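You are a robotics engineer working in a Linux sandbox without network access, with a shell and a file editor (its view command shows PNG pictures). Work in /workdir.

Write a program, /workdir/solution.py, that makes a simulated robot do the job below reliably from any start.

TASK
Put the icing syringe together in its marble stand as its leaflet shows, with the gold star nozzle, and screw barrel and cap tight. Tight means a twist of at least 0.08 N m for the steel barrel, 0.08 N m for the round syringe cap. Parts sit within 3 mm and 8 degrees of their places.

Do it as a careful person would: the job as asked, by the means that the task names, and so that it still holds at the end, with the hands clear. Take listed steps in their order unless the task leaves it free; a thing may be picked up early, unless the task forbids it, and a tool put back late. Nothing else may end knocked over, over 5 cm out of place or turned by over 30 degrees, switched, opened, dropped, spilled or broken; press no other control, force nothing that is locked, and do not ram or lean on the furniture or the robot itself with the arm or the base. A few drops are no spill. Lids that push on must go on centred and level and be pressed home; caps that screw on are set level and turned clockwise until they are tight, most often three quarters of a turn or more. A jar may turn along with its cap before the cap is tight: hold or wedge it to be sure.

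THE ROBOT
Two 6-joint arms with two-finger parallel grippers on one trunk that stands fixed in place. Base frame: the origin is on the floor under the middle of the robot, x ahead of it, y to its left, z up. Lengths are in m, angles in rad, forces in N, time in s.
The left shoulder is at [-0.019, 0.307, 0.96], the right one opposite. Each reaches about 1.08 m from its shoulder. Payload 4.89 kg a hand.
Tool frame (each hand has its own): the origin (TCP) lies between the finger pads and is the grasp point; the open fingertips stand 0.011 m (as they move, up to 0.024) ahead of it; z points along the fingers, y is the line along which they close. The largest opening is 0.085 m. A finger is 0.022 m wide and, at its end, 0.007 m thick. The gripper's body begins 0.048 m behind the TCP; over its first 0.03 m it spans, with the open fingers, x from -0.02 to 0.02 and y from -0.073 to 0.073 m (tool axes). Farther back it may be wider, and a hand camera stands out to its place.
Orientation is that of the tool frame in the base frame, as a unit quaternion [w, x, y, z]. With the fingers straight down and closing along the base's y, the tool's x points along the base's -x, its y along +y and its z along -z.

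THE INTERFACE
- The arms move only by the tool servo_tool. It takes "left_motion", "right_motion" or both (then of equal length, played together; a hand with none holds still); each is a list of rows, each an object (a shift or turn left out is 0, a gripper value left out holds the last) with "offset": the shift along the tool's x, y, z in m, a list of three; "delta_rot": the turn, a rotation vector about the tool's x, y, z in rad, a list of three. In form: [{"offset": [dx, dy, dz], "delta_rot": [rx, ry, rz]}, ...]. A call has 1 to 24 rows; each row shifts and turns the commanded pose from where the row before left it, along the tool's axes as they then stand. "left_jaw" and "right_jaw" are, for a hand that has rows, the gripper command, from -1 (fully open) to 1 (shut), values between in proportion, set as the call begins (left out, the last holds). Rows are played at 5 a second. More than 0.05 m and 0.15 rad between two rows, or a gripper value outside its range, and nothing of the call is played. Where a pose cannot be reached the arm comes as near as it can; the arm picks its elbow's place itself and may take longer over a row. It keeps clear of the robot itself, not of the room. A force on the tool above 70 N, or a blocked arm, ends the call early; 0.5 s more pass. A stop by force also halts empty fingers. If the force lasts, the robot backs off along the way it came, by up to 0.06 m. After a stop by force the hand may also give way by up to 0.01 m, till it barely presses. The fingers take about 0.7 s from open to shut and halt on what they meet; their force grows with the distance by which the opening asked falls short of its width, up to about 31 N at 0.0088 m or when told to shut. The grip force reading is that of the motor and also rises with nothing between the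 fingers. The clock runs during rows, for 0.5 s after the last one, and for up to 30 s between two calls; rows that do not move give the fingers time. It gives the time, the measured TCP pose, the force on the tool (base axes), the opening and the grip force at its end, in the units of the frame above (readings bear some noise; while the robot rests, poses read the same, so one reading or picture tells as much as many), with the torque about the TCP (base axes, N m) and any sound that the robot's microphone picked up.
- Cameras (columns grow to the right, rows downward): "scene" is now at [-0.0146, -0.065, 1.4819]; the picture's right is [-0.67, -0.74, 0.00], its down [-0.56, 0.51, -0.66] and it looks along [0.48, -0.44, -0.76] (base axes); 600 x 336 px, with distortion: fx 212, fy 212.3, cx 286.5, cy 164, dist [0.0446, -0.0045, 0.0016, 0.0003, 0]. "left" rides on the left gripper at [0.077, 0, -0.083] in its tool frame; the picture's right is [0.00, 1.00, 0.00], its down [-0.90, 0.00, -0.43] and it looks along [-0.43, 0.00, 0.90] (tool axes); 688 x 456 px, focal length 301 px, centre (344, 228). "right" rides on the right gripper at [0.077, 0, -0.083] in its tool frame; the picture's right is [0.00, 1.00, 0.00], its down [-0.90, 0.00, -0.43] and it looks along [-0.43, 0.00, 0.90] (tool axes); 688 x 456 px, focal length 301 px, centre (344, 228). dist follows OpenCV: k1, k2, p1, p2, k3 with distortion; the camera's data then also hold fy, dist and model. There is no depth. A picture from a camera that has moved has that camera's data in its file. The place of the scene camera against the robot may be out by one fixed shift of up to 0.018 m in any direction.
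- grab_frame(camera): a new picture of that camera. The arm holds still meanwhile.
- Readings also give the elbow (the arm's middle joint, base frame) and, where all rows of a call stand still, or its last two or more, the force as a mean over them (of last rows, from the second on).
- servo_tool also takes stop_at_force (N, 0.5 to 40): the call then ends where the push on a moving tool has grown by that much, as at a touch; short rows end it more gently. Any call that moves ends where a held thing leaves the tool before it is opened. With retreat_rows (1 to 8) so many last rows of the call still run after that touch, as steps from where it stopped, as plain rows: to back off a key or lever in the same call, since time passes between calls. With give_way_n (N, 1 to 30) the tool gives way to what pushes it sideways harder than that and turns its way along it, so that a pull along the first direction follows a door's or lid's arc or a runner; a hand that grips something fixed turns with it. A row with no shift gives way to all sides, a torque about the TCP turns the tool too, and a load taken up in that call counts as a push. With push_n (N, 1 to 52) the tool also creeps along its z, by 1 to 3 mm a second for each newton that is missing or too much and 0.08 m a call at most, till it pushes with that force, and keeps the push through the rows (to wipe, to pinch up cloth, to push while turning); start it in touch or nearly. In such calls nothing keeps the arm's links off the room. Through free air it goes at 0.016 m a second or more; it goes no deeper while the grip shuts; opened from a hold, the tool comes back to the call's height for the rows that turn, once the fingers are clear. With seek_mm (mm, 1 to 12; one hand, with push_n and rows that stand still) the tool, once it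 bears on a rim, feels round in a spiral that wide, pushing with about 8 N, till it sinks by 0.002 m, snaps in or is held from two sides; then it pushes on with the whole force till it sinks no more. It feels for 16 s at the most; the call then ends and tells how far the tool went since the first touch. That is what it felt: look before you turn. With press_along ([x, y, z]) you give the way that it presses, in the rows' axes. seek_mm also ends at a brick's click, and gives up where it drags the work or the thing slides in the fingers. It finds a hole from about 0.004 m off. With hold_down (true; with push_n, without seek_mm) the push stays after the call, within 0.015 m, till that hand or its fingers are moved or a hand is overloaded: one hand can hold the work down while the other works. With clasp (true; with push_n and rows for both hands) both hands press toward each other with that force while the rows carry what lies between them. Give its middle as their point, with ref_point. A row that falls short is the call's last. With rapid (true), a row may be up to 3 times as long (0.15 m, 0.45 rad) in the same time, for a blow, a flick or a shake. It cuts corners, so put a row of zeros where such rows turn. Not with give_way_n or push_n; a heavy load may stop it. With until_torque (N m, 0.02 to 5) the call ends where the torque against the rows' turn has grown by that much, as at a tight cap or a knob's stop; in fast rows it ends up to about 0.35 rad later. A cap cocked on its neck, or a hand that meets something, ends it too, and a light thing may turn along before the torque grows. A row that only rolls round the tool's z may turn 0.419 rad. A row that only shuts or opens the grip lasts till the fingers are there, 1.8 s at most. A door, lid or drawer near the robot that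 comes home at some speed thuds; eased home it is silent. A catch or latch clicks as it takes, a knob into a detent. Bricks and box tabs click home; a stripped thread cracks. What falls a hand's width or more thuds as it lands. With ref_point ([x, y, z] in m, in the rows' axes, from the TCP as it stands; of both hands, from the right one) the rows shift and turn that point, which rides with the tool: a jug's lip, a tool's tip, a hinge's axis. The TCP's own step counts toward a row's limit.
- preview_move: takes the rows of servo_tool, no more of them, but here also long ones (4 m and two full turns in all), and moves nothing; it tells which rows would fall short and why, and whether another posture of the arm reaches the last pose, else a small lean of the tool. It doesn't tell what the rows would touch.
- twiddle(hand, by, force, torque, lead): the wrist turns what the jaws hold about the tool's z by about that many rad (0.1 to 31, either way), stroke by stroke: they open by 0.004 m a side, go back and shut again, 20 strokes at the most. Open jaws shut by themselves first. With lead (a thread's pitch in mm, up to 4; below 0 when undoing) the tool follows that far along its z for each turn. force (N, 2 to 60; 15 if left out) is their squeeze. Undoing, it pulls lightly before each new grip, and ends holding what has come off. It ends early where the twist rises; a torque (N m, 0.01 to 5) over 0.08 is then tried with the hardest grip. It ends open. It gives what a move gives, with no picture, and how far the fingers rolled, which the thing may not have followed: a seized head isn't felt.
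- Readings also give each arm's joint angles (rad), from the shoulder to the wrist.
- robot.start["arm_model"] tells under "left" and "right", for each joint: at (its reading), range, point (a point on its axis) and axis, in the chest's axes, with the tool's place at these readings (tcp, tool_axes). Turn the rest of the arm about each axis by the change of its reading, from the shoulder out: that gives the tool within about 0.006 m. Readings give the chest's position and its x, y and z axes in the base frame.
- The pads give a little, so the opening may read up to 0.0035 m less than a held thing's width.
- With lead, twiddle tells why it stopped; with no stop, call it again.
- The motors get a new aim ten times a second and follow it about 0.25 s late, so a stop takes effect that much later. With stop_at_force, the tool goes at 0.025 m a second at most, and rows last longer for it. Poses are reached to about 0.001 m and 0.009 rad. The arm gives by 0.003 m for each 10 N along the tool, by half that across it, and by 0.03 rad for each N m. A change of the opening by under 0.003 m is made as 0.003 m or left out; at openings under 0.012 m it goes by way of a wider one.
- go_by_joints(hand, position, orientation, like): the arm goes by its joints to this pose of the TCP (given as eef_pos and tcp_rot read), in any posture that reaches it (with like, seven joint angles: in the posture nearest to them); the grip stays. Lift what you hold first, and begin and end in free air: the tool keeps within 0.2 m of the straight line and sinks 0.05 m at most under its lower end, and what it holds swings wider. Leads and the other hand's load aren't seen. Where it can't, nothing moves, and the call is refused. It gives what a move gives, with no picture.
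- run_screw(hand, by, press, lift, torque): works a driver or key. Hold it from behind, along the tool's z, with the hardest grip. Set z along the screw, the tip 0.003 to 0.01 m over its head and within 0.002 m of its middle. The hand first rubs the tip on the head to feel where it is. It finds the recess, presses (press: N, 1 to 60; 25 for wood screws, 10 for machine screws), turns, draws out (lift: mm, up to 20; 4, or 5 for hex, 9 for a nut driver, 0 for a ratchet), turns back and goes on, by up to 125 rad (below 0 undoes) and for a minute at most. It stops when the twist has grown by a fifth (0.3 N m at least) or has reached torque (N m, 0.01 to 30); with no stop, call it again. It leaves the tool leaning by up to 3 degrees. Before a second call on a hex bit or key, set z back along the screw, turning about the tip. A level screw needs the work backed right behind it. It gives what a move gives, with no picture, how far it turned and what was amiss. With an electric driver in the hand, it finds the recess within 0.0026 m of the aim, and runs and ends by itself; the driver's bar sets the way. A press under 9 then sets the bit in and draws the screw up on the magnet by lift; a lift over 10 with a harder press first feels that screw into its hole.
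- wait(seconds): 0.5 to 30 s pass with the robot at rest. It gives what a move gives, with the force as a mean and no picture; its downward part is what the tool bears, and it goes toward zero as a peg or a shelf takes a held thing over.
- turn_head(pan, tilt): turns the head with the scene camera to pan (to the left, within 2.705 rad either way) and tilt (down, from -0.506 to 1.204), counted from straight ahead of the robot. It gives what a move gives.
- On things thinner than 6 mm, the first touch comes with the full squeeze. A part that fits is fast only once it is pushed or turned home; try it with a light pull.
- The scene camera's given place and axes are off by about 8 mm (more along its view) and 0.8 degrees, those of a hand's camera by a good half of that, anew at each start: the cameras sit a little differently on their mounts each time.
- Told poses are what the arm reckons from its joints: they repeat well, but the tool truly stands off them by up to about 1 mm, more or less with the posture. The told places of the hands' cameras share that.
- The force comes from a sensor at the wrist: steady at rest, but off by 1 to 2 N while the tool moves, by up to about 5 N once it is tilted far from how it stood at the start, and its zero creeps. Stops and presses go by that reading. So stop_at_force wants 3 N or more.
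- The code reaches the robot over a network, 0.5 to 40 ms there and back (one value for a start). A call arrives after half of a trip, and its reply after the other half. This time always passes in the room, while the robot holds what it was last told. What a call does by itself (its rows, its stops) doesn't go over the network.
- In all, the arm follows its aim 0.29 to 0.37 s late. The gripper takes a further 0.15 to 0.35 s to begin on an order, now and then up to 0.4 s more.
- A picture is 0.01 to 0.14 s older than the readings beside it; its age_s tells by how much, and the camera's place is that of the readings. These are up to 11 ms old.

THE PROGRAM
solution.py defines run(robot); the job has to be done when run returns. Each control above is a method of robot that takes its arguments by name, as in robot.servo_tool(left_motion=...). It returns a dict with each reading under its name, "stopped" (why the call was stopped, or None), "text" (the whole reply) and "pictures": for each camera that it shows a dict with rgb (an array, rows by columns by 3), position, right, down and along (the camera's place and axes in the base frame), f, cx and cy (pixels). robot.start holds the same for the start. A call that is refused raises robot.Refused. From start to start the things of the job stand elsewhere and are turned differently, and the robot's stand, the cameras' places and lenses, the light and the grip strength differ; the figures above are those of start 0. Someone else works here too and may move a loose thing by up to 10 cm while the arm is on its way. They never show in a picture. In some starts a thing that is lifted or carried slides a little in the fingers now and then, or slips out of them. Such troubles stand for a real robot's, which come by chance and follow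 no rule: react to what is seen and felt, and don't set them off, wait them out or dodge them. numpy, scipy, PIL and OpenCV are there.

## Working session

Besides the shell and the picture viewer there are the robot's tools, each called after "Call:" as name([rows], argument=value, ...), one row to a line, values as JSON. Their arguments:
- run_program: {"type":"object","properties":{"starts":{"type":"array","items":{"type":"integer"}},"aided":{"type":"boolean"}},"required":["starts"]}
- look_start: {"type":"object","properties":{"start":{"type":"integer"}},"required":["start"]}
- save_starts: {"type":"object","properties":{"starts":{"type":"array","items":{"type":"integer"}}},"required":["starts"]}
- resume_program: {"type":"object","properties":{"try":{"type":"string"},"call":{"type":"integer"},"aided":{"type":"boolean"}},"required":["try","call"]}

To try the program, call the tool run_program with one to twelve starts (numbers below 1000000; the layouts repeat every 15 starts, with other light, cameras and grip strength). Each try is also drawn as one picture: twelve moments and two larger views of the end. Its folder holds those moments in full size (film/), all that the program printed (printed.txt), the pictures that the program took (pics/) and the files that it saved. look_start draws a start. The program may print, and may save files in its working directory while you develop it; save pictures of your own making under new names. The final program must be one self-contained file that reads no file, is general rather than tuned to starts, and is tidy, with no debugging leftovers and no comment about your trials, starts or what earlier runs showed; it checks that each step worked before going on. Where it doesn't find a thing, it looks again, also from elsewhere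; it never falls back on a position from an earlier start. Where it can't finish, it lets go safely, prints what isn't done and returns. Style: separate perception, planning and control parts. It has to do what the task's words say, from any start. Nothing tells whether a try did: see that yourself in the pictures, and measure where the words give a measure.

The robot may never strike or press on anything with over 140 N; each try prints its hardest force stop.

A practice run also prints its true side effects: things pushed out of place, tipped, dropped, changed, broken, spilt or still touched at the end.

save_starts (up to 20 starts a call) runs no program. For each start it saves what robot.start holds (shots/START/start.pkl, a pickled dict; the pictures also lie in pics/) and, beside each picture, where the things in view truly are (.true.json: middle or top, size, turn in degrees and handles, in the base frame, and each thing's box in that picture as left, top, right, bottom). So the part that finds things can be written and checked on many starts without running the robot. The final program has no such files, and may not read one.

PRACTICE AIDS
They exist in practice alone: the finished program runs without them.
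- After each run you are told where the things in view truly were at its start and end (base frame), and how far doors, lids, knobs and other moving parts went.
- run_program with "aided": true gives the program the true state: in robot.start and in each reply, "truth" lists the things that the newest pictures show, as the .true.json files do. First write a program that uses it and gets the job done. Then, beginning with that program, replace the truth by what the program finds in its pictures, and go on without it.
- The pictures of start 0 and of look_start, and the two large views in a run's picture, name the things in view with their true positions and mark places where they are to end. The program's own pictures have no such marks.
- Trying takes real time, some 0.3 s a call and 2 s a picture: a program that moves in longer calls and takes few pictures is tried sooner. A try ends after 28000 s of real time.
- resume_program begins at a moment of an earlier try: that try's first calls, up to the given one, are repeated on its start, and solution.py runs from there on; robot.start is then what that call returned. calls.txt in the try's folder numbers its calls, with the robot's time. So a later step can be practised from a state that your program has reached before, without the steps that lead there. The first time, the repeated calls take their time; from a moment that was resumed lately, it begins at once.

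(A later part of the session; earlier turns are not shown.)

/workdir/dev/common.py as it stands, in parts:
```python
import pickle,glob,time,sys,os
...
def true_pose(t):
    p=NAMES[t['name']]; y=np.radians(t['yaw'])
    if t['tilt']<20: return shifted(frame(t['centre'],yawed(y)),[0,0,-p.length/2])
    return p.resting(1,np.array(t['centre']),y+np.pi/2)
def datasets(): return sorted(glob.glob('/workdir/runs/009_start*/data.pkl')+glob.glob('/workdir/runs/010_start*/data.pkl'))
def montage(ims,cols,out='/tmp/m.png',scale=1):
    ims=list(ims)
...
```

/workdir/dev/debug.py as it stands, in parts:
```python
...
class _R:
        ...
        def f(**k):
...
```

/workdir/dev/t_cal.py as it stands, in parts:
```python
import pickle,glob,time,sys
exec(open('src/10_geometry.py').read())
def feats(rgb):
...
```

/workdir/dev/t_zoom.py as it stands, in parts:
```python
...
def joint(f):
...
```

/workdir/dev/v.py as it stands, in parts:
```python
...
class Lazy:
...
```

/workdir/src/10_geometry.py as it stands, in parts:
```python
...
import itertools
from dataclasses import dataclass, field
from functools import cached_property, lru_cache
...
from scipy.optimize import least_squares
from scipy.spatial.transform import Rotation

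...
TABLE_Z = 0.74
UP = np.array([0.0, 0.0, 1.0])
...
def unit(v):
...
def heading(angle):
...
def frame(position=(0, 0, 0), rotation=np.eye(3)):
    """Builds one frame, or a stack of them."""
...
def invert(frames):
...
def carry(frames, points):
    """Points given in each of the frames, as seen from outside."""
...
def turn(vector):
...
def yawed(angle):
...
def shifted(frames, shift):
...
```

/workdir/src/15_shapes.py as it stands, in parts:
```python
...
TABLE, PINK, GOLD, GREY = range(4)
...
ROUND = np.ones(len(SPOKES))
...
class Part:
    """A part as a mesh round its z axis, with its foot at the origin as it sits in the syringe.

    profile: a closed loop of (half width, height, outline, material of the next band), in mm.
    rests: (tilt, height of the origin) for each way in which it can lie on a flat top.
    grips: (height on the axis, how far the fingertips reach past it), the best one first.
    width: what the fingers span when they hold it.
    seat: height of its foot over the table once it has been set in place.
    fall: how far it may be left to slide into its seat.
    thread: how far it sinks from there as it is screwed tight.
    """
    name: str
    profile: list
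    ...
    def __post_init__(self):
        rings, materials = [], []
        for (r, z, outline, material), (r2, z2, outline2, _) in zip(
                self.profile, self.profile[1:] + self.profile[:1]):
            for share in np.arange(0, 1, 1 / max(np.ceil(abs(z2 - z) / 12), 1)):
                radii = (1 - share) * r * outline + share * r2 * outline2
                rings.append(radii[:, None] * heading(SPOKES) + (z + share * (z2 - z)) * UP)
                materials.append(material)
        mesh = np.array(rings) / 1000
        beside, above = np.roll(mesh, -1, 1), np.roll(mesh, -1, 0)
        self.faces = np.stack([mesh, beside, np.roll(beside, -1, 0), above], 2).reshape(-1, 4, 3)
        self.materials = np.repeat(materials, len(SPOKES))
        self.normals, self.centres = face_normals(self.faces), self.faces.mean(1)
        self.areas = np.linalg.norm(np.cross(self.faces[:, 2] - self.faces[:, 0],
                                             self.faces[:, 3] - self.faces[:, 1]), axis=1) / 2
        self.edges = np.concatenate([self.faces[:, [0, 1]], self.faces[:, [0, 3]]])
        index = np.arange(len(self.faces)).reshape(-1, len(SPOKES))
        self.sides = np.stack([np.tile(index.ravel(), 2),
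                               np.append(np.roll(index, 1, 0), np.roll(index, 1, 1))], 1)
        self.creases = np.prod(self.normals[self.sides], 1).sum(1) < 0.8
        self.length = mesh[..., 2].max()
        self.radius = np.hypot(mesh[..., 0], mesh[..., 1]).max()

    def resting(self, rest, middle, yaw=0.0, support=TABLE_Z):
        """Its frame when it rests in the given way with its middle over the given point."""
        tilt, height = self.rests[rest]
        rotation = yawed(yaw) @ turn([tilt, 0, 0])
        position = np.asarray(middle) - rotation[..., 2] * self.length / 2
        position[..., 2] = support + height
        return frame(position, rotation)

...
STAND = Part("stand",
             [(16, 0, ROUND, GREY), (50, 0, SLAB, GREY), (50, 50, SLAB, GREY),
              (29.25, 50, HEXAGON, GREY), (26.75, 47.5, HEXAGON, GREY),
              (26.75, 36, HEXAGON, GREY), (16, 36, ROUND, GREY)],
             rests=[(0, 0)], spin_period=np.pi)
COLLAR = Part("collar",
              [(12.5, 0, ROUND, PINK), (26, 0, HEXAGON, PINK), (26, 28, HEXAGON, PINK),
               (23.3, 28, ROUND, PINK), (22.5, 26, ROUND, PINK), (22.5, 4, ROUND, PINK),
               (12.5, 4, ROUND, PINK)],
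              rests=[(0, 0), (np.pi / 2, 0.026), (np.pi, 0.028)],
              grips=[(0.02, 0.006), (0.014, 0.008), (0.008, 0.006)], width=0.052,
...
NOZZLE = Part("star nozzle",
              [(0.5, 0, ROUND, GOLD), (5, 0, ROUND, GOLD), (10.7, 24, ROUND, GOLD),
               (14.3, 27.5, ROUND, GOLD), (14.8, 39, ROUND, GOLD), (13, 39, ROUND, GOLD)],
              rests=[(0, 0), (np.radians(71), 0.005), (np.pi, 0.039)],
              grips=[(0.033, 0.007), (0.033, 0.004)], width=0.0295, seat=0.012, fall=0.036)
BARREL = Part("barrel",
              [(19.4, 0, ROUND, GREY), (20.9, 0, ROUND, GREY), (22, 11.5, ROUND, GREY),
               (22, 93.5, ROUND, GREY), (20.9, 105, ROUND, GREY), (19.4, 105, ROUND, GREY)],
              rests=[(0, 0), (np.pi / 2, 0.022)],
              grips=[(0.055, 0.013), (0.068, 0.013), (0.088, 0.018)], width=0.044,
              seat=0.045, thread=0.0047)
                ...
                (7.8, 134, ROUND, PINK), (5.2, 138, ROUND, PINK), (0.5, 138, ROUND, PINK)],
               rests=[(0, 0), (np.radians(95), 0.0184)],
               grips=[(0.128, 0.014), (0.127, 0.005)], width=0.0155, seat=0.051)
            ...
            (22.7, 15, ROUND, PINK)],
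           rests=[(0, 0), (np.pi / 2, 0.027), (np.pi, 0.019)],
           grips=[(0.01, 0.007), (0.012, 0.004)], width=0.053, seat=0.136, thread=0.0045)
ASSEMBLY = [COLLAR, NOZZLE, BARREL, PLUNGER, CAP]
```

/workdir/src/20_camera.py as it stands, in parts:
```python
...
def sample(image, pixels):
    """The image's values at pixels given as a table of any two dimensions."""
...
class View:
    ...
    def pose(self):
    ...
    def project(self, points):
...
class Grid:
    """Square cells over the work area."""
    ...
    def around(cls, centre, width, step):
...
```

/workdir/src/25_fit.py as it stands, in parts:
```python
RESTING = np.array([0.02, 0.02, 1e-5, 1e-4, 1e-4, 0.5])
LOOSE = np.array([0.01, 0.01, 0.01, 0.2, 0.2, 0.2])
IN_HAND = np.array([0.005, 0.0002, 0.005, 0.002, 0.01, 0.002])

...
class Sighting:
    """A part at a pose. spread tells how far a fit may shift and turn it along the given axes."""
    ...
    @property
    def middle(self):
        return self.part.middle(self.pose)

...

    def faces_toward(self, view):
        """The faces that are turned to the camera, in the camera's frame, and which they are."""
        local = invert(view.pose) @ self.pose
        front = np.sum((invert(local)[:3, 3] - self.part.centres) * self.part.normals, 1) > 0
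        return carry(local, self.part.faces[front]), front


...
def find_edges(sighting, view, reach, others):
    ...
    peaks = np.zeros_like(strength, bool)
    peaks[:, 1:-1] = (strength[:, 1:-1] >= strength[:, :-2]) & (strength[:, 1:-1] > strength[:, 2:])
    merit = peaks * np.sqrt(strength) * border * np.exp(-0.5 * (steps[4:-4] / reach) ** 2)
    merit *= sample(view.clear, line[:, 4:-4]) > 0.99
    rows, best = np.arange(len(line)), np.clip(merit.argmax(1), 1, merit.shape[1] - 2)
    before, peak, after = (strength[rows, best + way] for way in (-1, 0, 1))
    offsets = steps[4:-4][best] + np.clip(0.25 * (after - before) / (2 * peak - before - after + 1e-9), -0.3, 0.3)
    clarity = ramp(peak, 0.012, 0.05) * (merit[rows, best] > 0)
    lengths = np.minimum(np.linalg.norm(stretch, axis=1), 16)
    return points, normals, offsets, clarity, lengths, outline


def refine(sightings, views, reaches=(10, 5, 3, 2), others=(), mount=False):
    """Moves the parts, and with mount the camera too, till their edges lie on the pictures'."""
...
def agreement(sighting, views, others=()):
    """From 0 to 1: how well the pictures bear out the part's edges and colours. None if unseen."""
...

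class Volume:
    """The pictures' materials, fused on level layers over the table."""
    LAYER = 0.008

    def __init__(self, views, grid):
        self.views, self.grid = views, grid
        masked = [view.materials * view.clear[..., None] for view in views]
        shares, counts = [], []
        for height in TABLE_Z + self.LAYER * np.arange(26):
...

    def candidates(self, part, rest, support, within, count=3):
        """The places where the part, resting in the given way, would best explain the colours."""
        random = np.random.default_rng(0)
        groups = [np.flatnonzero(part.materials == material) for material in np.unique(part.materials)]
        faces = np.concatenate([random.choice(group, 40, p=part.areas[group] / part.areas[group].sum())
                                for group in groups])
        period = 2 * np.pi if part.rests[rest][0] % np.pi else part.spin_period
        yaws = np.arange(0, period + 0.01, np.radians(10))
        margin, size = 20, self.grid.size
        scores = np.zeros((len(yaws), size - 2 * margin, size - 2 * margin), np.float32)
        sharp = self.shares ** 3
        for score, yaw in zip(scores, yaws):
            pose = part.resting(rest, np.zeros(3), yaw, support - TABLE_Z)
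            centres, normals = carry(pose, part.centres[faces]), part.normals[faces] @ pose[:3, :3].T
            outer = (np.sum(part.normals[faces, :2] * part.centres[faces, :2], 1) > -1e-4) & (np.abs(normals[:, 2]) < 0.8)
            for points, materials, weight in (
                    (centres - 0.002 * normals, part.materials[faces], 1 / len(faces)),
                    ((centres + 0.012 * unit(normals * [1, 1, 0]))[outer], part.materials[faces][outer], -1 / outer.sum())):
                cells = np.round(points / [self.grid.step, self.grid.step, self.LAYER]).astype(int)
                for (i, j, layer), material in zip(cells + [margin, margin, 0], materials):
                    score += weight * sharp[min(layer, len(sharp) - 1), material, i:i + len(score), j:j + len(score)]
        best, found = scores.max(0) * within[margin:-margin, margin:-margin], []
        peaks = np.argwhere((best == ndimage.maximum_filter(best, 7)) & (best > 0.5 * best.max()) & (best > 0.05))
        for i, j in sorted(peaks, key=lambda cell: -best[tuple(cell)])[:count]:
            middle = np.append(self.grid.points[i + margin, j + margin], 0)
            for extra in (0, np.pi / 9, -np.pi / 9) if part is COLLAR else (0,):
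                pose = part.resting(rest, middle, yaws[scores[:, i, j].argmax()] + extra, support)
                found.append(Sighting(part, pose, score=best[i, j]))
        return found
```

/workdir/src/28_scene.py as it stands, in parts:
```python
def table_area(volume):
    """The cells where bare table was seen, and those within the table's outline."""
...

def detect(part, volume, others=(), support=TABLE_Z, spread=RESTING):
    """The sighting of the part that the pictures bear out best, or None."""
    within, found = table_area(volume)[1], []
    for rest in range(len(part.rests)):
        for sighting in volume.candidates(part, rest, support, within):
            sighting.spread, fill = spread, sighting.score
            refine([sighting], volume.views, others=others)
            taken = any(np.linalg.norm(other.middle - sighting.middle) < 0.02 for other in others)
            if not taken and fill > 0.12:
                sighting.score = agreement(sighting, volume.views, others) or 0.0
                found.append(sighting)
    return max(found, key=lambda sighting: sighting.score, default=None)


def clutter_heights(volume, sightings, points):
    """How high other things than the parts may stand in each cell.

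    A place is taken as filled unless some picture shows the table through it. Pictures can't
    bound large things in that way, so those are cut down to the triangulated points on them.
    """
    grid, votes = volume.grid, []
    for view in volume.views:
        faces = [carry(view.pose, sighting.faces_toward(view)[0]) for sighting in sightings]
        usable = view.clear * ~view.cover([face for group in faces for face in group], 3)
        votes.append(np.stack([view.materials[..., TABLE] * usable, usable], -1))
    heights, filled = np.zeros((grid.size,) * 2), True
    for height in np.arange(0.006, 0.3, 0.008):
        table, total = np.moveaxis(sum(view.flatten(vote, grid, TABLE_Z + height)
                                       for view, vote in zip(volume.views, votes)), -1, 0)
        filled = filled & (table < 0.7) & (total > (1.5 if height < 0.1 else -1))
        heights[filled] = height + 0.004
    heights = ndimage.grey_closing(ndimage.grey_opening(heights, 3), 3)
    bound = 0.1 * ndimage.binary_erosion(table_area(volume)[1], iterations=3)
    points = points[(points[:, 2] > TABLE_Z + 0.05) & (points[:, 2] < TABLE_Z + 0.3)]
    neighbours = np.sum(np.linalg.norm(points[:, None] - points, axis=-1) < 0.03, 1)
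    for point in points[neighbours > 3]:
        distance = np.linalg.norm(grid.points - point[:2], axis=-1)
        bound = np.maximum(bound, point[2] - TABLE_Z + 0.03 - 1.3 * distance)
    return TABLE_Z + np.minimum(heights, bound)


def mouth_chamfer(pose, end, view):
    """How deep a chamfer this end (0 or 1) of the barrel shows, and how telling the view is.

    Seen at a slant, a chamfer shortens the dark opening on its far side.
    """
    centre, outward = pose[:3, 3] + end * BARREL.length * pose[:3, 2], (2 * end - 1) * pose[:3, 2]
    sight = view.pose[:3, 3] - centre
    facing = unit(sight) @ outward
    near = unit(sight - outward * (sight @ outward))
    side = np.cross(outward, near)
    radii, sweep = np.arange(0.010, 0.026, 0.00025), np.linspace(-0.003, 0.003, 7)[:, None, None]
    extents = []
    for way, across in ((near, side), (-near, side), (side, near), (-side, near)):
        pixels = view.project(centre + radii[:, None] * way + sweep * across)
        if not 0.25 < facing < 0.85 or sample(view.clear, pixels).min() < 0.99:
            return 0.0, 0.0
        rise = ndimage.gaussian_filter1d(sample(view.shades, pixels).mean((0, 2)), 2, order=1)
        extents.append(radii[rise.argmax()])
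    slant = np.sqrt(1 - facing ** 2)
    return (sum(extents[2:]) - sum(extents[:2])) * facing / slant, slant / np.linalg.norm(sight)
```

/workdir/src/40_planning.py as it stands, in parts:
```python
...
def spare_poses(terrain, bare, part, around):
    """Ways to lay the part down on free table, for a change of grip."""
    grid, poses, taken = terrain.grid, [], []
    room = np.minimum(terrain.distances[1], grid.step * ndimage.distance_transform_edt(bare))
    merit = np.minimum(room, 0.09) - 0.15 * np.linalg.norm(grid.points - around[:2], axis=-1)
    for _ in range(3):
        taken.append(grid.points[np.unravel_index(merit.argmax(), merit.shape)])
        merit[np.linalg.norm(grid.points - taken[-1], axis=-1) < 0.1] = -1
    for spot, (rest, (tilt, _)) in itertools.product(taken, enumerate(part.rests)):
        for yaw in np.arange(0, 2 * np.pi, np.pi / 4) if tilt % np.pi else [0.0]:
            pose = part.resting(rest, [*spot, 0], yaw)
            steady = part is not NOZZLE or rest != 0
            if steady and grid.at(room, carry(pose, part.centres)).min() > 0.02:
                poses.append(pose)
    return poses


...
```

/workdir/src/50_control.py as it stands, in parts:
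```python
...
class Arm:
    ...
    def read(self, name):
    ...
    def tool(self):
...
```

View /tmp/m.png

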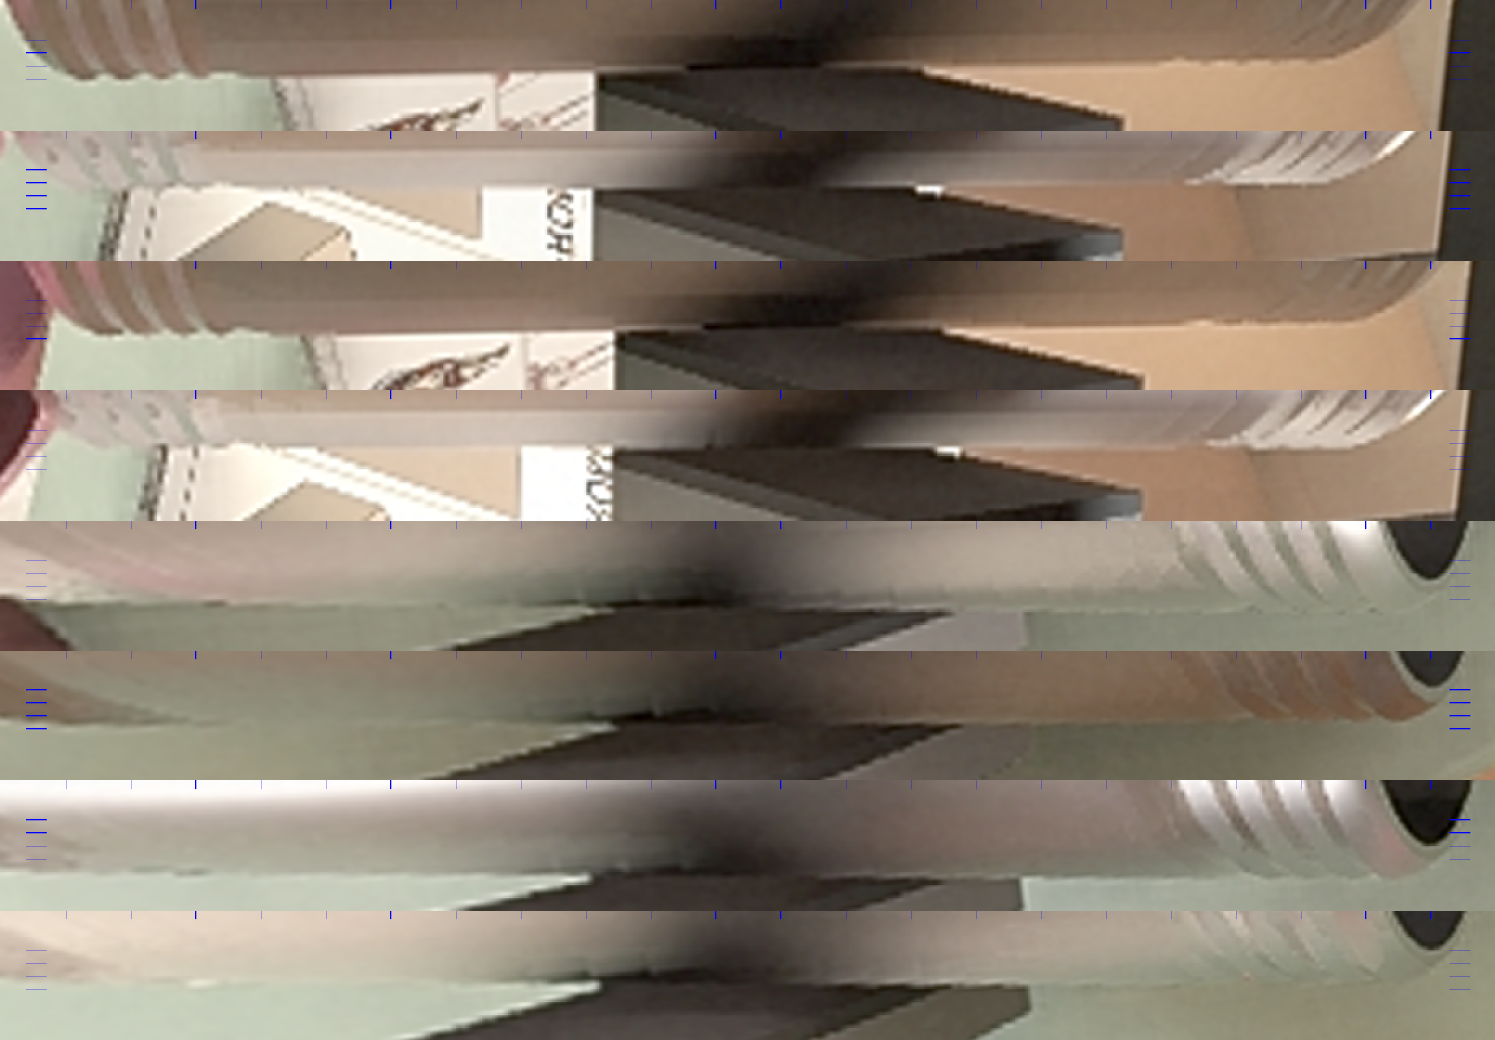

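```bash
cd /workdir && python3 - <<'E'
import re
p='src/15_shapes.py'; s=open(p).read()
s=s.replace("""[(19.4, 0, ROUND, GREY), (20.9, 0, ROUND, GREY), (22, 11.5, ROUND, GREY),
               (22, 93.5, ROUND, GREY), (20.9, 105, ROUND, GREY), (19.4, 105, ROUND, GREY)],""","""[(19.4, 0, ROUND, GREY), (20.3, 0, ROUND, GREY), (21.9, 1.8, ROUND, GREY),
               (21.9, 103.2, ROUND, GREY), (20.3, 105, ROUND, GREY), (19.4, 105, ROUND, GREY)],""")
s=s.replace("""        self.length = mesh[..., 2].max()
""","""        self.hull = ConvexHull(mesh.reshape(-1, 3)).equations
        self.length = mesh[..., 2].max()
""")
s=s.lstrip('\n'); open(p,'w').write('\n\n'+s)
p='src/10_geometry.py'; s=open(p).read()
s=s.replace("from scipy.spatial.transform","from scipy.spatial import ConvexHull\nfrom scipy.spatial.transform"); open(p,'w').write(s.rstrip('\n')+'\n')
p='src/25_fit.py'; s=open(p).read()
s=s.replace("IN_HAND = np.array([0.005, 0.0002, 0.005, 0.002, 0.01, 0.002])","IN_HAND = np.array([0.004, 0.001, 0.004, 0.003, 0.01, 0.003])")
s=s.replace('''    def faces_toward(self, view):''','''    def overlaps(self, other):
        points = carry(invert(other.pose) @ self.pose, self.part.centres)
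        depths = -np.max(points @ other.part.hull[:, :3].T + other.part.hull[:, 3], 1)
        return np.average(depths > 0.003, weights=self.part.areas) > 0.1

    def faces_toward(self, view):''')
s=s.replace('''class Volume:''','''def locate(sighting, views, shifts, others=()):
    """The best of the fits that start from the sighting, shifted along its axes in each way."""
    fits = [replace(sighting, pose=shifted(sighting.pose, sighting.axes @ shift)) for shift in shifts]
    for fit in fits:
        refine([fit], views, (6, 4, 3, 2), others)
        fit.score = agreement(fit, views, others) or 0.0
    return max(fits, key=lambda fit: fit.score - 8 * np.linalg.norm(fit.middle - sighting.middle))


class Volume:''')
open(p,'w').write(s)
p='src/10_geometry.py'; s=open(p).read()
s=s.replace("from dataclasses import dataclass, field","from dataclasses import dataclass, field, replace"); open(p,'w').write(s)
E
cat dev/t_hand.py; cat dev/t_det.py; cat dev/t_ends.py
```

```text
__name__='x'
exec(open('dev/t_det.py').read())
np.set_printoptions(precision=1,suppress=True,linewidth=200)
for f in datasets()[3:]:
    d,V,n,grid,T=load(f); b=reading_offset(V[:n])
    for v in V: v.tool=shifted(v.tool,b)
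    S={p:Sighting(p,true_pose(t)) for p,t in T.items()}
    refine(list(S.values()),V[:n],(5,3,2,2),mount=True)
    e0=V[0].camera.error.copy()
    refine(list(S.values()),V[:n+3],(3,2,2),mount=True)
    out=[]
    for p in(COLLAR,NOZZLE,PLUNGER,CAP):
        nm=T[p]['name']; I=[i for i,l in enumerate(d['log']) if l['tag']=='held '+nm]
        if not I: continue
        i=I[0]; pre=Sighting(p,true_pose([t for t in d['log'][i-2]['truth'] if t['name']==nm][0])); refine([pre],[V[i-2]],(6,3,2)); a0=agreement(pre,[V[i-2]])
        at=Sighting(p,pre.pose.copy()); refine([at],[V[i-1]],(6,3,2)); a1=agreement(at,[V[i-1]])
        rel=invert(V[i-1].tool)@at.pose; rel[1,3]=0
        h=Sighting(p,V[i].tool@rel,IN_HAND,V[i].tool[:3,:3]); refine([h],[V[i]],(12,8,5,3,2)); a2=agreement(h,[V[i]])
        tr=np.array([t for t in d['log'][i]['truth'] if t['name']==nm][0]['centre']); R=V[i].tool[:3,:3].T
        out.append('%s %.2f %.2f %.2f d%s y%.1f e%s'%(p.name[-3:],a0,a1,a2,(R@(at.middle-pre.middle))[:2]*1000,(R@(h.middle-V[i].tool[:3,3]))[1]*1000,R@(h.middle-tr)*1000))
    print(f[22:-9],b[:2]*1000,(V[0].camera.error-e0)[:3]*1000); print('    '+'\n    '.join(' | '.join(out[k:k+2]) for k in range(0,len(out),2)))
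exec(open('dev/common.py').read())
cal=pickle.load(open('dev/cal.pkl','rb'))
def load(f):
    d=pickle.load(open(f,'rb')); cam=Camera(cal[f].copy())
    V=[View(l['pic'],cam,l['tool'],l['gap']) for l in d['log']]
    n=sum(l['tag']=='survey' for l in d['log'])
    sc=d['start']['pictures']['scene']; C=sc['position']+sc['along']*(TABLE_Z-sc['position'][2])/sc['along'][2]; C=C+0.06*unit(C*[1,1,0])
    grid=Grid.around(C,1,.005); learn_table_colour(V[:n],C)
    T={}
    for l in d['log'][:n]:
        for t in l['truth']:
            if t['name'] in NAMES: T[NAMES[t['name']]]=t
    return d,V,n,grid,T
if __name__=='__main__':
  for f in datasets()[int(sys.argv[1]):int(sys.argv[2])]:
    d,V,n,grid,T=load(f); t0=time.time()
    vol=Volume(V[:n],grid); t1=time.time()
    print(f[22:-9],V[0].camera.table_colour.round(2),'%.1fs'%(t1-t0))
    for p in [STAND]+ASSEMBLY:
        t1=time.time(); out=[]
        for r in range(len(p.rests)):
            for s in vol.candidates(p,r,TABLE_Z):
                s0=s.score; refine([s],V[:n]); a=agreement(s,V[:n]) or 0
                out.append((a,r,s0,np.linalg.norm((s.middle-T[p]['centre'])[:2])*1000))
        out.sort(reverse=True)
        print('  ',p.name[-7:].ljust(7),'%.1fs'%(time.time()-t1),len(out),' | '.join('%.2f r%d v%.2f e%.1f'%o for o in out[:4]))
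import sys; sys.argv=sys.argv[:1]
exec(open('dev/t_zoom.py').read())
rows=[[],[],[],[]]
for k in (0,1,3,4,5,6,7,8,9,10,11,13):
    d,V,n,S,T=joint(datasets()[k]); s=S[BARREL]
    print(k,'err',{p.name[:3]:(np.round((q.middle-T[p]['centre'])*1000,1)[:2]).tolist() for p,q in S.items()},(V[0].camera.error[:3]*1000).round(1))
    for e,(z,sg) in enumerate(((0,-1),(.105,1))):
        c=s.pose[:3,3]+z*s.pose[:3,2]; ax=sg*s.pose[:3,2]
        def q(v):
            w=v.pose[:3,3]-c; px=v.project(c[None]+np.array([[0,0,.02],[0,0,-.02],[.02,0,0],[-.02,0,0],[0,.02,0],[0,-.02,0]]))
            return (unit(w)@ax)/np.linalg.norm(w)*(sample(v.clear,px[None]).min()>.99)
        v=max(V,key=q); g=np.linspace(-.026,.026,310); a=unit(np.cross(ax,UP))
        P=c+g[None,:,None]*a-g[:,None,None]*UP
        im=cv2.remap(np.uint8(255*(v.rgb/255)**.65),np.float32(v.project(P)),None,cv2.INTER_CUBIC)
        for an in range(0,360,30):
            cv2.circle(im,(int(154.5+19/26*154.5*np.cos(np.radians(an))),int(154.5+19/26*154.5*np.sin(np.radians(an)))),1,(0,255,255),-1)
        cv2.putText(im,'%s %.1f'%('BT'[e],q(v)),(3,14),0,.5,(255,255,0),1); rows[e+2*(len(rows[e])>=6)].append(im)
montage(sum(rows,[]),6,scale=.9)
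```

```bash
cd /workdir && cat > dev/t1.py <<'E'
__name__='x'
exec(open('dev/v.py').read())
np.set_printoptions(precision=1,suppress=True,linewidth=200)
L=Lazy('011'); rng=np.random.default_rng(0)
SH=[(x,0,z) for x in np.arange(-2,3)*.0035 for z in np.arange(-2,3)*.0035]
for i,j,p in((13,13,COLLAR),(14,13,COLLAR),(19,19,NOZZLE),(20,19,NOZZLE),(36,36,BARREL),(37,36,BARREL),(51,51,BARREL),(52,51,BARREL),(53,51,BARREL),(54,51,BARREL)):
    v=L[i]; s=L[j].seen[p]; rel=invert(L[j].tool)@s.pose
    tr=carry(invert(v.tool),np.array([v.truth[p]['centre']]))[0]; rel=shifted(rel,(tr-p.middle(rel))); rel=shifted(rel,[0,-p.middle(rel)[1],0]); out=[]
    for k in range(4):
        r=shifted(rel,rng.uniform(-.007,.007,3)*[1,0,1]*(k>0)); t=time.time()
        q=locate(Sighting(p,v.tool@r,IN_HAND*[1,1,1,*[1 if p.length>.1 else .01]*3],v.tool[:3,:3]),[v],SH); h=invert(v.tool)@q.pose
        out.append('%.2f %s r%.1f'%(q.score,(p.middle(h)-tr)*1000,np.degrees(Rotation.from_matrix(h[:3,:3]@rel[:3,:3].T).as_rotvec())[1]))
    print(i,p.name[:3],' | '.join(out),'%.1fs'%(time.time()-t))
E
python3 dev/t1.py
```

```text
13 col 0.82 [-0.8  0.7  1.4] r-0.0 | 0.81 [-0.9  0.8  1.5] r-0.0 | 0.82 [-0.8  0.8  1.2] r-0.0 | 0.81 [-0.8  0.8  1.3] r-0.0 0.2s
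14 col 0.78 [-0.8  0.9  1.4] r-0.0 | 0.78 [-0.8  0.9  1.4] r-0.0 | 0.79 [-0.7  0.9  1.3] r-0.0 | 0.78 [-0.8  0.9  1.5] r-0.0 0.3s
19 sta 0.78 [ 1.3  1.1 -2.1] r-0.0 | 0.78 [ 1.6  1.1 -2.5] r-0.0 | 0.78 [ 1.7  1.1 -2.7] r-0.0 | 0.78 [ 1.6  1.1 -2.6] r-0.0 0.2s
20 sta 0.84 [ 3.   1.1 -2.7] r0.0 | 0.84 [ 2.9  1.1 -2.7] r0.0 | 0.84 [ 2.9  1.1 -2.6] r0.0 | 0.84 [ 2.9  1.1 -2.7] r0.0 0.2s
36 bar 0.68 [ 0.8 -0.1  0.6] r-0.1 | 0.68 [ 0.8 -0.1  0.3] r-0.1 | 0.68 [ 0.8 -0.1  0.5] r-0.1 | 0.68 [ 0.8 -0.1  0.3] r-0.2 0.3s
37 bar 0.77 [-1.1  1.  -0. ] r0.1 | 0.77 [-1.1  1.   0. ] r0.1 | 0.77 [-1.1  1.  -0. ] r0.1 | 0.77 [-1.1  1.   0.2] r0.1 0.3s
51 bar 0.81 [-6.8  0.7 -3.7] r-0.1 | 0.74 [-1.   0.7  0. ] r-0.1 | 0.74 [-1.   0.7  0.1] r-0.1 | 0.80 [-6.7  0.8 -3.8] r0.1 0.2s
52 bar 0.69 [-1.1  0.3 -1.8] r0.5 | 0.72 [-1.1  0.4 -1.6] r0.5 | 0.70 [ 1.4  0.2 -2.7] r0.2 | 0.72 [-1.1  0.4 -1.5] r0.5 0.2s
53 bar 0.83 [-5.7  0.6 -4.3] r0.3 | 0.78 [ 0.4  0.6 -1.4] r0.2 | 0.77 [ 0.4  0.7 -1.1] r0.4 | 0.78 [ 0.4  0.6 -1.3] r0.2 0.2s
54 bar 0.78 [ 0.9  0.9 -1.6] r0.3 | 0.77 [-6.4  0.9 -5.3] r0.2 | 0.77 [ 0.9  1.  -1. ] r0.3 | 0.77 [-6.4  0.8 -5.4] r0.2 0.2s
```

```bash
cd /workdir && cat > dev/t2.py <<'E'
__name__='x'
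exec(open('dev/v.py').read())
L=Lazy('011'); ims=[]; im2=[]
for i,j in((52,51),(53,51),(51,51),(36,36),(37,36)):
    v=L[i]; p=BARREL; s=L[j].seen[p]; rel=invert(L[j].tool)@s.pose
    tr=carry(invert(v.tool),np.array([v.truth[p]['centre']]))[0]; rel=shifted(rel,(tr-p.middle(rel))); rel=shifted(rel,[0,.0006-p.middle(rel)[1],0])
    s=Sighting(BARREL,v.tool@rel,IN_HAND,v.tool[:3,:3]); refine([s],[v],(4,3,2,2))
    eye=carry(invert(s.pose),v.pose[None,:3,3])[0]; d=np.hypot(*eye[:2]); a=np.arctan2(eye[1],eye[0]); b=np.arccos(.022/d)
    print(eye*1000,agreement(s,[v]))
    row=[]
    for z in(np.arange(-.003,.017,.00003),.105-np.arange(-.003,.017,.00003)):
        an=a+np.linspace(-b,b,200)
        P=carry(s.pose,(.0219*heading(an)[:,None]+z[None,:,None]*UP).reshape(-1,3)).reshape(len(an),len(z),3)
        im=cv2.remap(np.uint8(255*(v.rgb/255)**.7),np.float32(v.project(P)),None,cv2.INTER_CUBIC)
        for k in range(0,17): cv2.line(im,(int(100+k*33.33),95),(int(100+k*33.33),105+10*(k%5==0)),(0,0,255))
        row.append(im)
    ims+=row
montage(ims,2)
E
python3 dev/t2.py
```

```text
[  2.40269209 125.4437261   37.12525766] 0.6737276359028271
[  2.19902406 126.24813936  39.83515122] 0.7676617090787279
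[  2.06981979 119.09517909  39.42107724] 0.738293805003585
[ -0.7289069   94.6381203  128.33669822] 0.6724552978802572
[ -0.62969648  93.49361422 128.62221131] 0.7724316848449946
```

View /tmp/m.png

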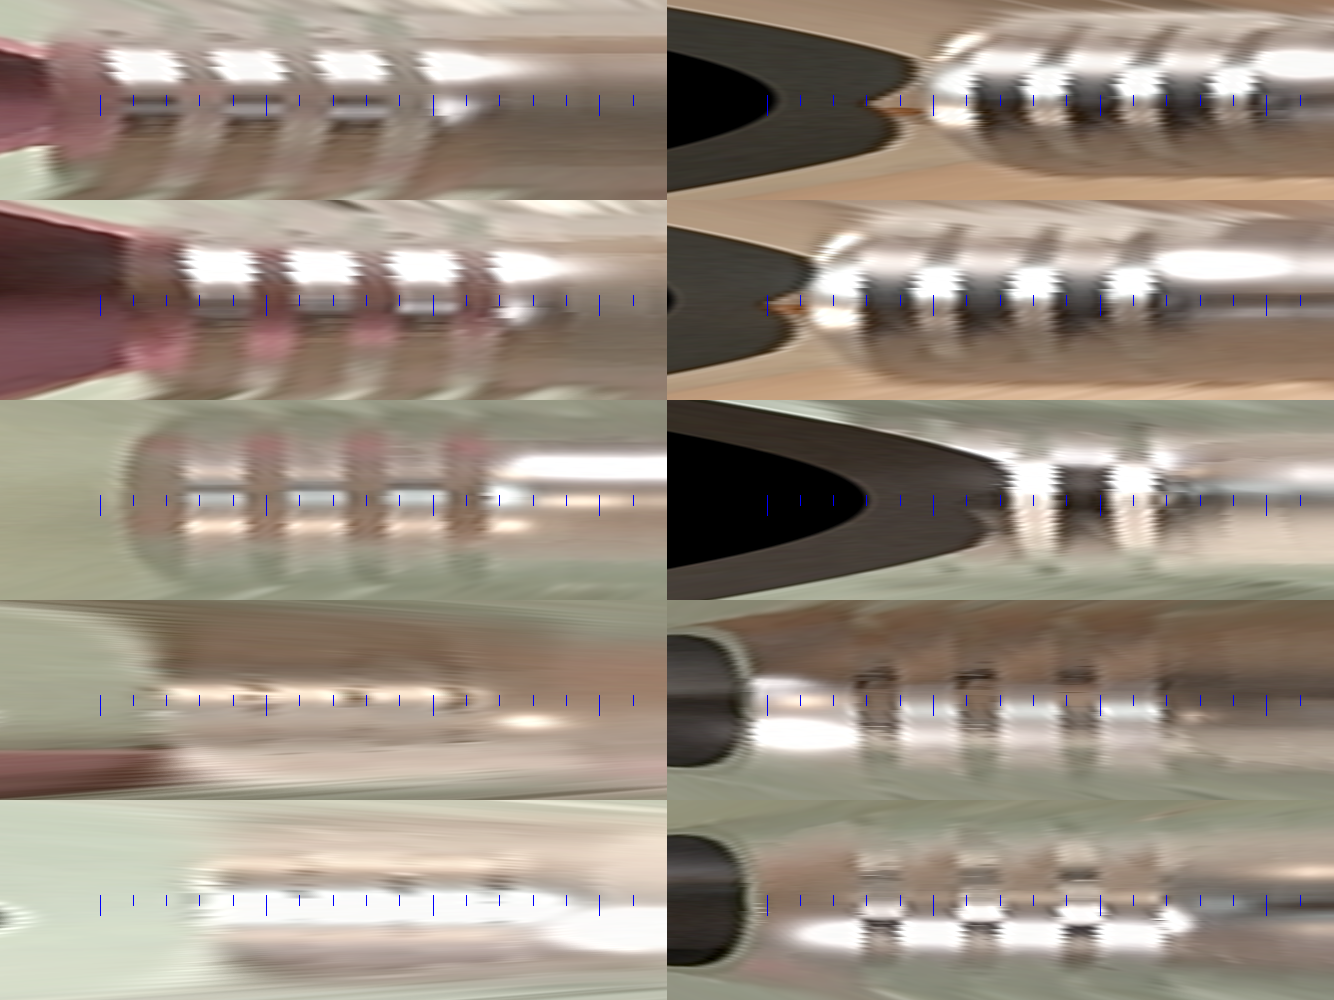

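```bash
cd /workdir && python3 - <<'E'
p='src/15_shapes.py'; s=open(p).read()
old=s[s.index('BARREL = Part("barrel"'):s.index('              rests=[(0, 0), (np.pi / 2, 0.022)]')]
s=s.replace(old,'''THREADED_END = [(19.4, 0), (20.3, 0)] + [(21.9 - 1.3 * (n % 2), 2.7 + 1.5 * n) for n in range(7)]
BARREL = Part("barrel",
              [(r, z, ROUND, GREY) for r, z in THREADED_END]
              + [(r, 105 - z, ROUND, GREY) for r, z in reversed(THREADED_END)],
''')
s=s.replace("""        self.hull =""","""        self.breadths = np.linalg.norm(self.faces[:, 3] - self.faces[:, 0], axis=1)[self.sides].max(1)
        self.hull =""")
open(p,'w').write(s)
p='src/25_fit.py'; s=open(p).read()
s=s.replace("""    lengths = np.minimum(np.linalg.norm(stretch, axis=1), 16)
""","""    lengths = np.minimum(np.linalg.norm(stretch, axis=1), 16)
    lengths *= outline | (part.breadths[chosen] * view.focal / points[:, 2] > 3)  # finer ones blur together
""")
open(p,'w').write(s)
E
python3 dev/t1.py | tail -6
```

```text
36 bar 0.73 [ 1.  -0.1 -0.5] r-0.2 | 0.73 [ 1.  -0.1 -0.5] r-0.2 | 0.73 [ 1.  -0.  -0.6] r-0.2 | 0.73 [ 1.  -0.  -0.6] r-0.2 0.6s
37 bar 0.81 [-1.   1.1 -0.4] r0.2 | 0.81 [-1.   1.1 -0.4] r0.2 | 0.81 [-1.   1.1 -0.4] r0.2 | 0.81 [-1.   1.1 -0.4] r0.2 0.6s
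51 bar 0.86 [-0.8  0.7 -0. ] r-0.1 | 0.87 [-0.8  0.7  0.1] r-0.1 | 0.87 [-0.8  0.7 -0.1] r-0.1 | 0.86 [-0.8  0.7 -0. ] r-0.1 0.4s
52 bar 0.77 [ 1.1  0.4 -1.1] r1.5 | 0.73 [ 1.3  0.4 -2.3] r1.3 | 0.73 [ 1.3  0.3 -2.4] r1.2 | 0.74 [ 1.1  0.3 -1.4] r1.5 0.5s
53 bar 0.85 [ 0.5  0.6 -1.5] r0.7 | 0.85 [ 0.6  0.6 -1.9] r0.6 | 0.85 [ 0.6  0.6 -1.9] r0.6 | 0.84 [ 0.5  0.6 -1.3] r0.8 0.5s
54 bar 0.84 [ 1.1  0.9 -2. ] r0.4 | 0.65 [-0.5  0.9 -2.4] r-0.0 | 0.81 [ 1.   0.9 -1.3] r0.6 | 0.84 [ 1.1  0.9 -2.1] r0.4 0.4s
```

```bash
cd /workdir && python3 - <<'E'
p='src/28_scene.py'; s=open(p).read()
s=s[:s.index('def mouth_chamfer')]+'''def rim_gleam(pose, end, view):
    """How much the far rim of this end (0 or 1) of the lying barrel outshines both its sides.

    A chamfer there faces upward and catches the light, while a flat rim mirrors the table.
    Gives None if the rim is not in sight.
    """
    centre, outward = pose[:3, 3] + end * BARREL.length * pose[:3, 2], (2 * end - 1) * pose[:3, 2]
    sight = unit(view.pose[:3, 3] - centre)
    far = unit(outward * (sight @ outward) - sight)
    angles = np.linspace(-0.7, 0.7, 15)[:, None, None]
    spokes = np.cos(angles) * far + np.sin(angles) * np.cross(outward, far)
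    pixels = view.project(centre + np.arange(0.012, 0.027, 0.00025)[:, None] * spokes)
    if sight @ outward < 0.3 or sample(view.clear, pixels).min() < 0.99:
        return None
    shades = sample(view.shades, pixels).mean(-1)
    inner, outer = np.minimum.accumulate(shades, 1), np.minimum.accumulate(shades[:, ::-1], 1)[:, ::-1]
    return np.mean(np.max(shades - np.maximum(inner, outer), 1))
'''
s=s.replace("taken = any(np.linalg.norm(other.middle - sighting.middle) < 0.02 for other in others)","taken = any(sighting.overlaps(other) or other.overlaps(sighting) for other in others)")
open(p,'w').write(s)
E
cat > dev/t_ends.py <<'E'
import sys; sys.argv=sys.argv[:1]
exec(open('dev/t_zoom.py').read())
for k in range(len(datasets())):
  try:
    d,V,n,S,T=joint(datasets()[k]); s=S[BARREL]; o=[]
  except Exception as e: print(k,e); continue
  for e in (0,1):
    c=s.pose[:3,3]+e*.105*s.pose[:3,2]; r=[]
    for v,l in zip(V,d['log']):
        t=[t for t in l['truth'] if t['name']=='steel barrel']
        if not t or np.linalg.norm(t[0]['centre']-s.middle)>.005: continue
        g=rim_gleam(s.pose,e,v); w=v.pose[:3,3]-c
        if g is not None and np.linalg.norm(w)<.45: r.append('%.2f(%d,%.1f)'%(g,np.linalg.norm(w)*100,abs(unit(w)@s.pose[:3,2])))
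    o.append('BT'[e]+' '+' '.join(r[:4]))
  print(k,' || '.join(o))
exec(open('dev/v.py').read().split("if __name__")[0]); L=Lazy('011')
for i,e in((32,1),(33,0),(47,1),(48,0)): print(i,rim_gleam(L[i].seen[BARREL].pose,e,L[i]))
E
python3 dev/t_ends.py
```

```text
0 B 0.00(43,0.3) 0.00(44,0.4) 0.01(31,0.8) 0.00(38,0.4) || T 0.22(37,0.3)
1 B 0.03(31,0.4) || T 0.15(30,0.3)
2 B 0.01(31,0.4) 0.01(32,0.4) 0.04(26,0.4) 0.01(31,0.4) || T 0.13(21,0.4)
3 B 0.00(43,0.5) 0.01(42,0.5) 0.01(28,0.4) || T 
4 B  || T 0.13(38,0.3) 0.20(44,0.3)
5 B 0.01(42,0.6) 0.05(21,0.6) 0.03(20,0.5) 0.04(19,0.5) || T 0.10(44,0.3) 0.53(17,0.4)
6 B 0.00(41,0.5) 0.00(17,0.4) 0.05(22,0.8) 0.00(21,0.4) || T 0.01(43,0.3) 0.47(20,0.4) 0.23(34,0.5) 0.28(34,0.4)
7 B 0.00(44,0.5) 0.03(34,0.5) 0.00(31,0.4) || T 
8 B 0.01(38,0.4) || T 0.26(44,0.5) 0.46(22,0.6) 0.70(20,0.5) 0.70(21,0.5)
9 B 0.00(42,0.3) 0.00(44,0.4) 0.03(35,0.8) 0.01(23,0.3) || T 
10 B  || T 0.57(17,0.4) 0.68(16,0.5) 0.70(16,0.5) 0.70(16,0.5)
11 B 0.00(41,0.4) 0.01(44,0.5) 0.14(24,0.6) 0.01(28,0.6) || T 
12 B 0.00(44,0.4) 0.00(21,0.4) || T 0.08(39,0.5) 0.48(19,0.4)
13 B 0.01(38,0.4) 0.01(38,0.4) 0.01(38,0.4) 0.01(38,0.4) || T 
32 0.6297087
33 0.019142644
47 0.021337636
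48 0.76099294
```

```bash
cd /workdir && python3 - <<'E'
def sub(p,*pairs):
    s=open(p).read()
    for a,b in pairs:
        assert s.count(a)==1,(p,a,s.count(a))
        s=s.replace(a,b)
    open(p,'w').write(s)
open('dev/sub.py','w').write('''def sub(p,*pairs):
    p='/workdir/'+p; s=open(p).read()
    for a,b in pairs:
        assert s.count(a)==1,(p,a,s.count(a))
        s=s.replace(a,b)
    open(p,'w').write(s)
def between(p,a,b,new):
    p='/workdir/'+p; s=open(p).read(); i=s.index(a); j=s.index(b,i) if b else len(s)
    open(p,'w').write(s[:i]+new+s[j:])
''')
exec(open('dev/sub.py').read())
sub('src/15_shapes.py',
("    rests: (tilt, height of the origin) for each way in which it can lie on a flat top.","    rests: its tilt, in degrees, for each way in which it can lie on a flat top."),
("rests=[(0, 0)], spin","rests=[0], spin"),
("rests=[(0, 0), (np.pi / 2, 0.026), (np.pi, 0.028)]","rests=[0, 90, 180]"),
("rests=[(0, 0), (np.radians(71), 0.005), (np.pi, 0.039)]","rests=[0, 71, 180]"),
("rests=[(0, 0), (np.pi / 2, 0.022)]","rests=[0, 90]"),
("rests=[(0, 0), (np.radians(95), 0.0184)]","rests=[0, 95]"),
("rests=[(0, 0), (np.pi / 2, 0.027), (np.pi, 0.019)]","rests=[0, 90, 180]"))
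between('src/15_shapes.py','    def resting(','    def middle(','''    def resting(self, tilt, middle, yaw=0.0, support=TABLE_Z):
        """Its frame when it touches the support at this tilt, with its middle over the given point."""
        rotation = yawed(yaw) @ turn([np.radians(tilt), 0, 0])
        position = np.asarray(middle[:2]) - rotation[:2, 2] * self.length / 2
        return frame([*position, support - np.min(self.faces @ rotation[2])], rotation)

''')
sub('src/25_fit.py',
("def candidates(self, part, rest, support, within, count=3):","def candidates(self, part, tilt, support, within, count=3):"),
("resting in the given way, would","resting at this tilt, would"),
("period = 2 * np.pi if part.rests[rest][0] % np.pi else part.spin_period","period = 2 * np.pi if tilt % 180 else part.spin_period"),
("part.resting(rest, np.zeros(3), yaw, support - TABLE_Z)","part.resting(tilt, np.zeros(2), yaw, support - TABLE_Z)"),
("middle = np.append(self.grid.points[i + margin, j + margin], 0)","middle = self.grid.points[i + margin, j + margin]"),
("pose = part.resting(rest, middle,","pose = part.resting(tilt, middle,"),
("if part is COLLAR else (0,)","if part is COLLAR and not tilt % 180 else (0,)"))
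between('src/28_scene.py','def detect(','def clutter_heights','''def detect(part, volume, others=(), fallen=False):
    """The sighting of the part that the pictures bear out best, or None.

    A part that may have fallen is also looked for on top of things and leaning against them.
    """
    ways = [(tilt, 0.0, RESTING) for tilt in part.rests]
    if fallen:
        ways += [(tilt, height, LOOSE) for tilt in part.rests for height in (0.018, 0.035, 0.05, 0.064)]
        ways += [(tilt, height, LOOSE) for tilt in (25, 48, 70, 112, 133, 155) for height in (0.0, 0.04)]
    within, found = table_area(volume)[1], []
    for tilt, height, spread in ways:
        for sighting in volume.candidates(part, tilt, TABLE_Z + height, within):
            sighting.spread = spread
            refine([sighting], volume.views, others=others)
            if sighting.is_possible(others):
                sighting.score = (agreement(sighting, volume.views, others) or 0.0) - 0.06 * (spread is LOOSE)
                found.append(sighting)
    return max(found, key=lambda sighting: sighting.score, default=None)


''')
between('src/25_fit.py','    def overlaps(','    def faces_toward','''    def share_inside(self, other):
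        """How much of the part lies well inside the other's hull."""
        points = carry(invert(other.pose) @ self.pose, self.part.centres)
        depths = -np.max(points @ other.part.hull[:, :3].T + other.part.hull[:, 3], 1)
        return np.average(depths > 0.003, weights=self.part.areas)

    def is_possible(self, others):
        """Not in the table, nor in another part, unless it has dropped into the stand's socket."""
        over_socket = any(other.part is STAND and np.linalg.norm((self.middle - other.middle)[:2]) < 0.02
                          for other in others) and self.middle[2] > TABLE_Z + STAND.length
        return carry(self.pose, self.part.centres)[:, 2].min() > TABLE_Z - 0.004 and (over_socket or not any(
            max(self.share_inside(other), other.share_inside(self)) > 0.1 for other in others))

''')
sub('src/25_fit.py',("(best > 0.05))","(best > 0.12))"),("found.append(Sighting(part, pose, score=best[i, j]))","found.append(Sighting(part, pose))"))
sub('src/40_planning.py',
("""    for spot, (rest, (tilt, _)) in itertools.product(taken, enumerate(part.rests)):
        for yaw in np.arange(0, 2 * np.pi, np.pi / 4) if tilt % np.pi else [0.0]:
            pose = part.resting(rest, [*spot, 0], yaw)
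            steady = part is not NOZZLE or rest != 0
""","""    for spot, tilt in itertools.product(taken, part.rests):
        for yaw in np.arange(0, 2 * np.pi, np.pi / 4) if tilt % 180 else [0.0]:
            pose = part.resting(tilt, spot, yaw)
            steady = part is not NOZZLE or tilt > 0
"""))
sub('dev/common.py',("p.resting(1,","p.resting(p.rests[1],"))
E
cat > dev/t1.py <<'E'
__name__='x'
exec(open('dev/v.py').read())
np.set_printoptions(precision=1,suppress=True,linewidth=200)
L=Lazy('011')
for a in(1,56,65):
    V=L[a:a+8]; T=V[-1].truth; vol=Volume(V,Grid.around([.57,-.52],1.2,.005)); st=detect(STAND,vol); O=[st]
    if a>1: O+=[L[56].seen[COLLAR],L[56].seen[NOZZLE]]
    for p in ASSEMBLY[2*(a>1):]:
      for fallen in(False,True):
        t=time.time(); s=detect(p,vol,O,fallen)
        print(a,p.name,fallen,s and ('%.2f tilt %.0f (%s) %s'%(s.score,np.degrees(s.tilt),T[p]['tilt'],(s.middle-T[p]['centre'])*1000)),'%.1fs'%(time.time()-t))
      O.append(s)
E
python3 dev/t1.py
```

```text
1 collar False 0.86 tilt 0 (0) [-1.   1.2 -0. ] 1.1s
1 collar True 0.86 tilt 0 (0) [-1.   1.2 -0. ] 8.3s
1 star nozzle False 0.48 tilt 0 (0) [-0.1  0.7  0.5] 0.4s
1 star nozzle True 0.60 tilt 10 (0) [ 0.4  2.9 -2.7] 3.8s
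1 barrel False 0.74 tilt 90 (90) [-0.9  1.1 -0.1] 1.2s
1 barrel True 0.74 tilt 90 (90) [-0.9  1.1 -0.1] 12.9s
1 plunger False 0.79 tilt 0 (0) [-1.   0.6  0. ] 0.7s
1 plunger True 0.79 tilt 0 (0) [-1.   0.6  0. ] 10.4s
1 cap False 0.95 tilt 0 (0) [-0.9  1.1  0.5] 0.7s
1 cap True 0.95 tilt 0 (0) [-0.9  1.1  0.5] 7.0s
56 barrel False 0.37 tilt 90 (123) [ 233.  -119.   -24.1] 1.2s
56 barrel True 0.43 tilt 14 (123) [ 306.6 -543.2   73.3] 11.2s
56 plunger False 0.78 tilt 0 (0) [-1.   0.8  0. ] 0.6s
56 plunger True 0.78 tilt 0 (0) [-1.   0.8  0. ] 10.3s
56 cap False 0.95 tilt 0 (0) [-0.9  1.3  0.5] 0.6s
56 cap True 0.95 tilt 0 (0) [-0.9  1.3  0.5] 7.1s
65 barrel False 0.40 tilt 90 (123) [ 232.6 -125.1  -24.1] 1.2s
65 barrel True 0.40 tilt 90 (123) [ 232.6 -125.1  -24.1] 12.4s
65 plunger False 0.77 tilt 0 (0) [-1.   0.6  0. ] 0.6s
65 plunger True 0.77 tilt 0 (0) [-1.   0.6  0. ] 10.6s
65 cap False 0.96 tilt 0 (0) [-1.   1.2  0.5] 0.5s
65 cap True 0.96 tilt 0 (0) [-1.   1.2  0.5] 7.2s
```

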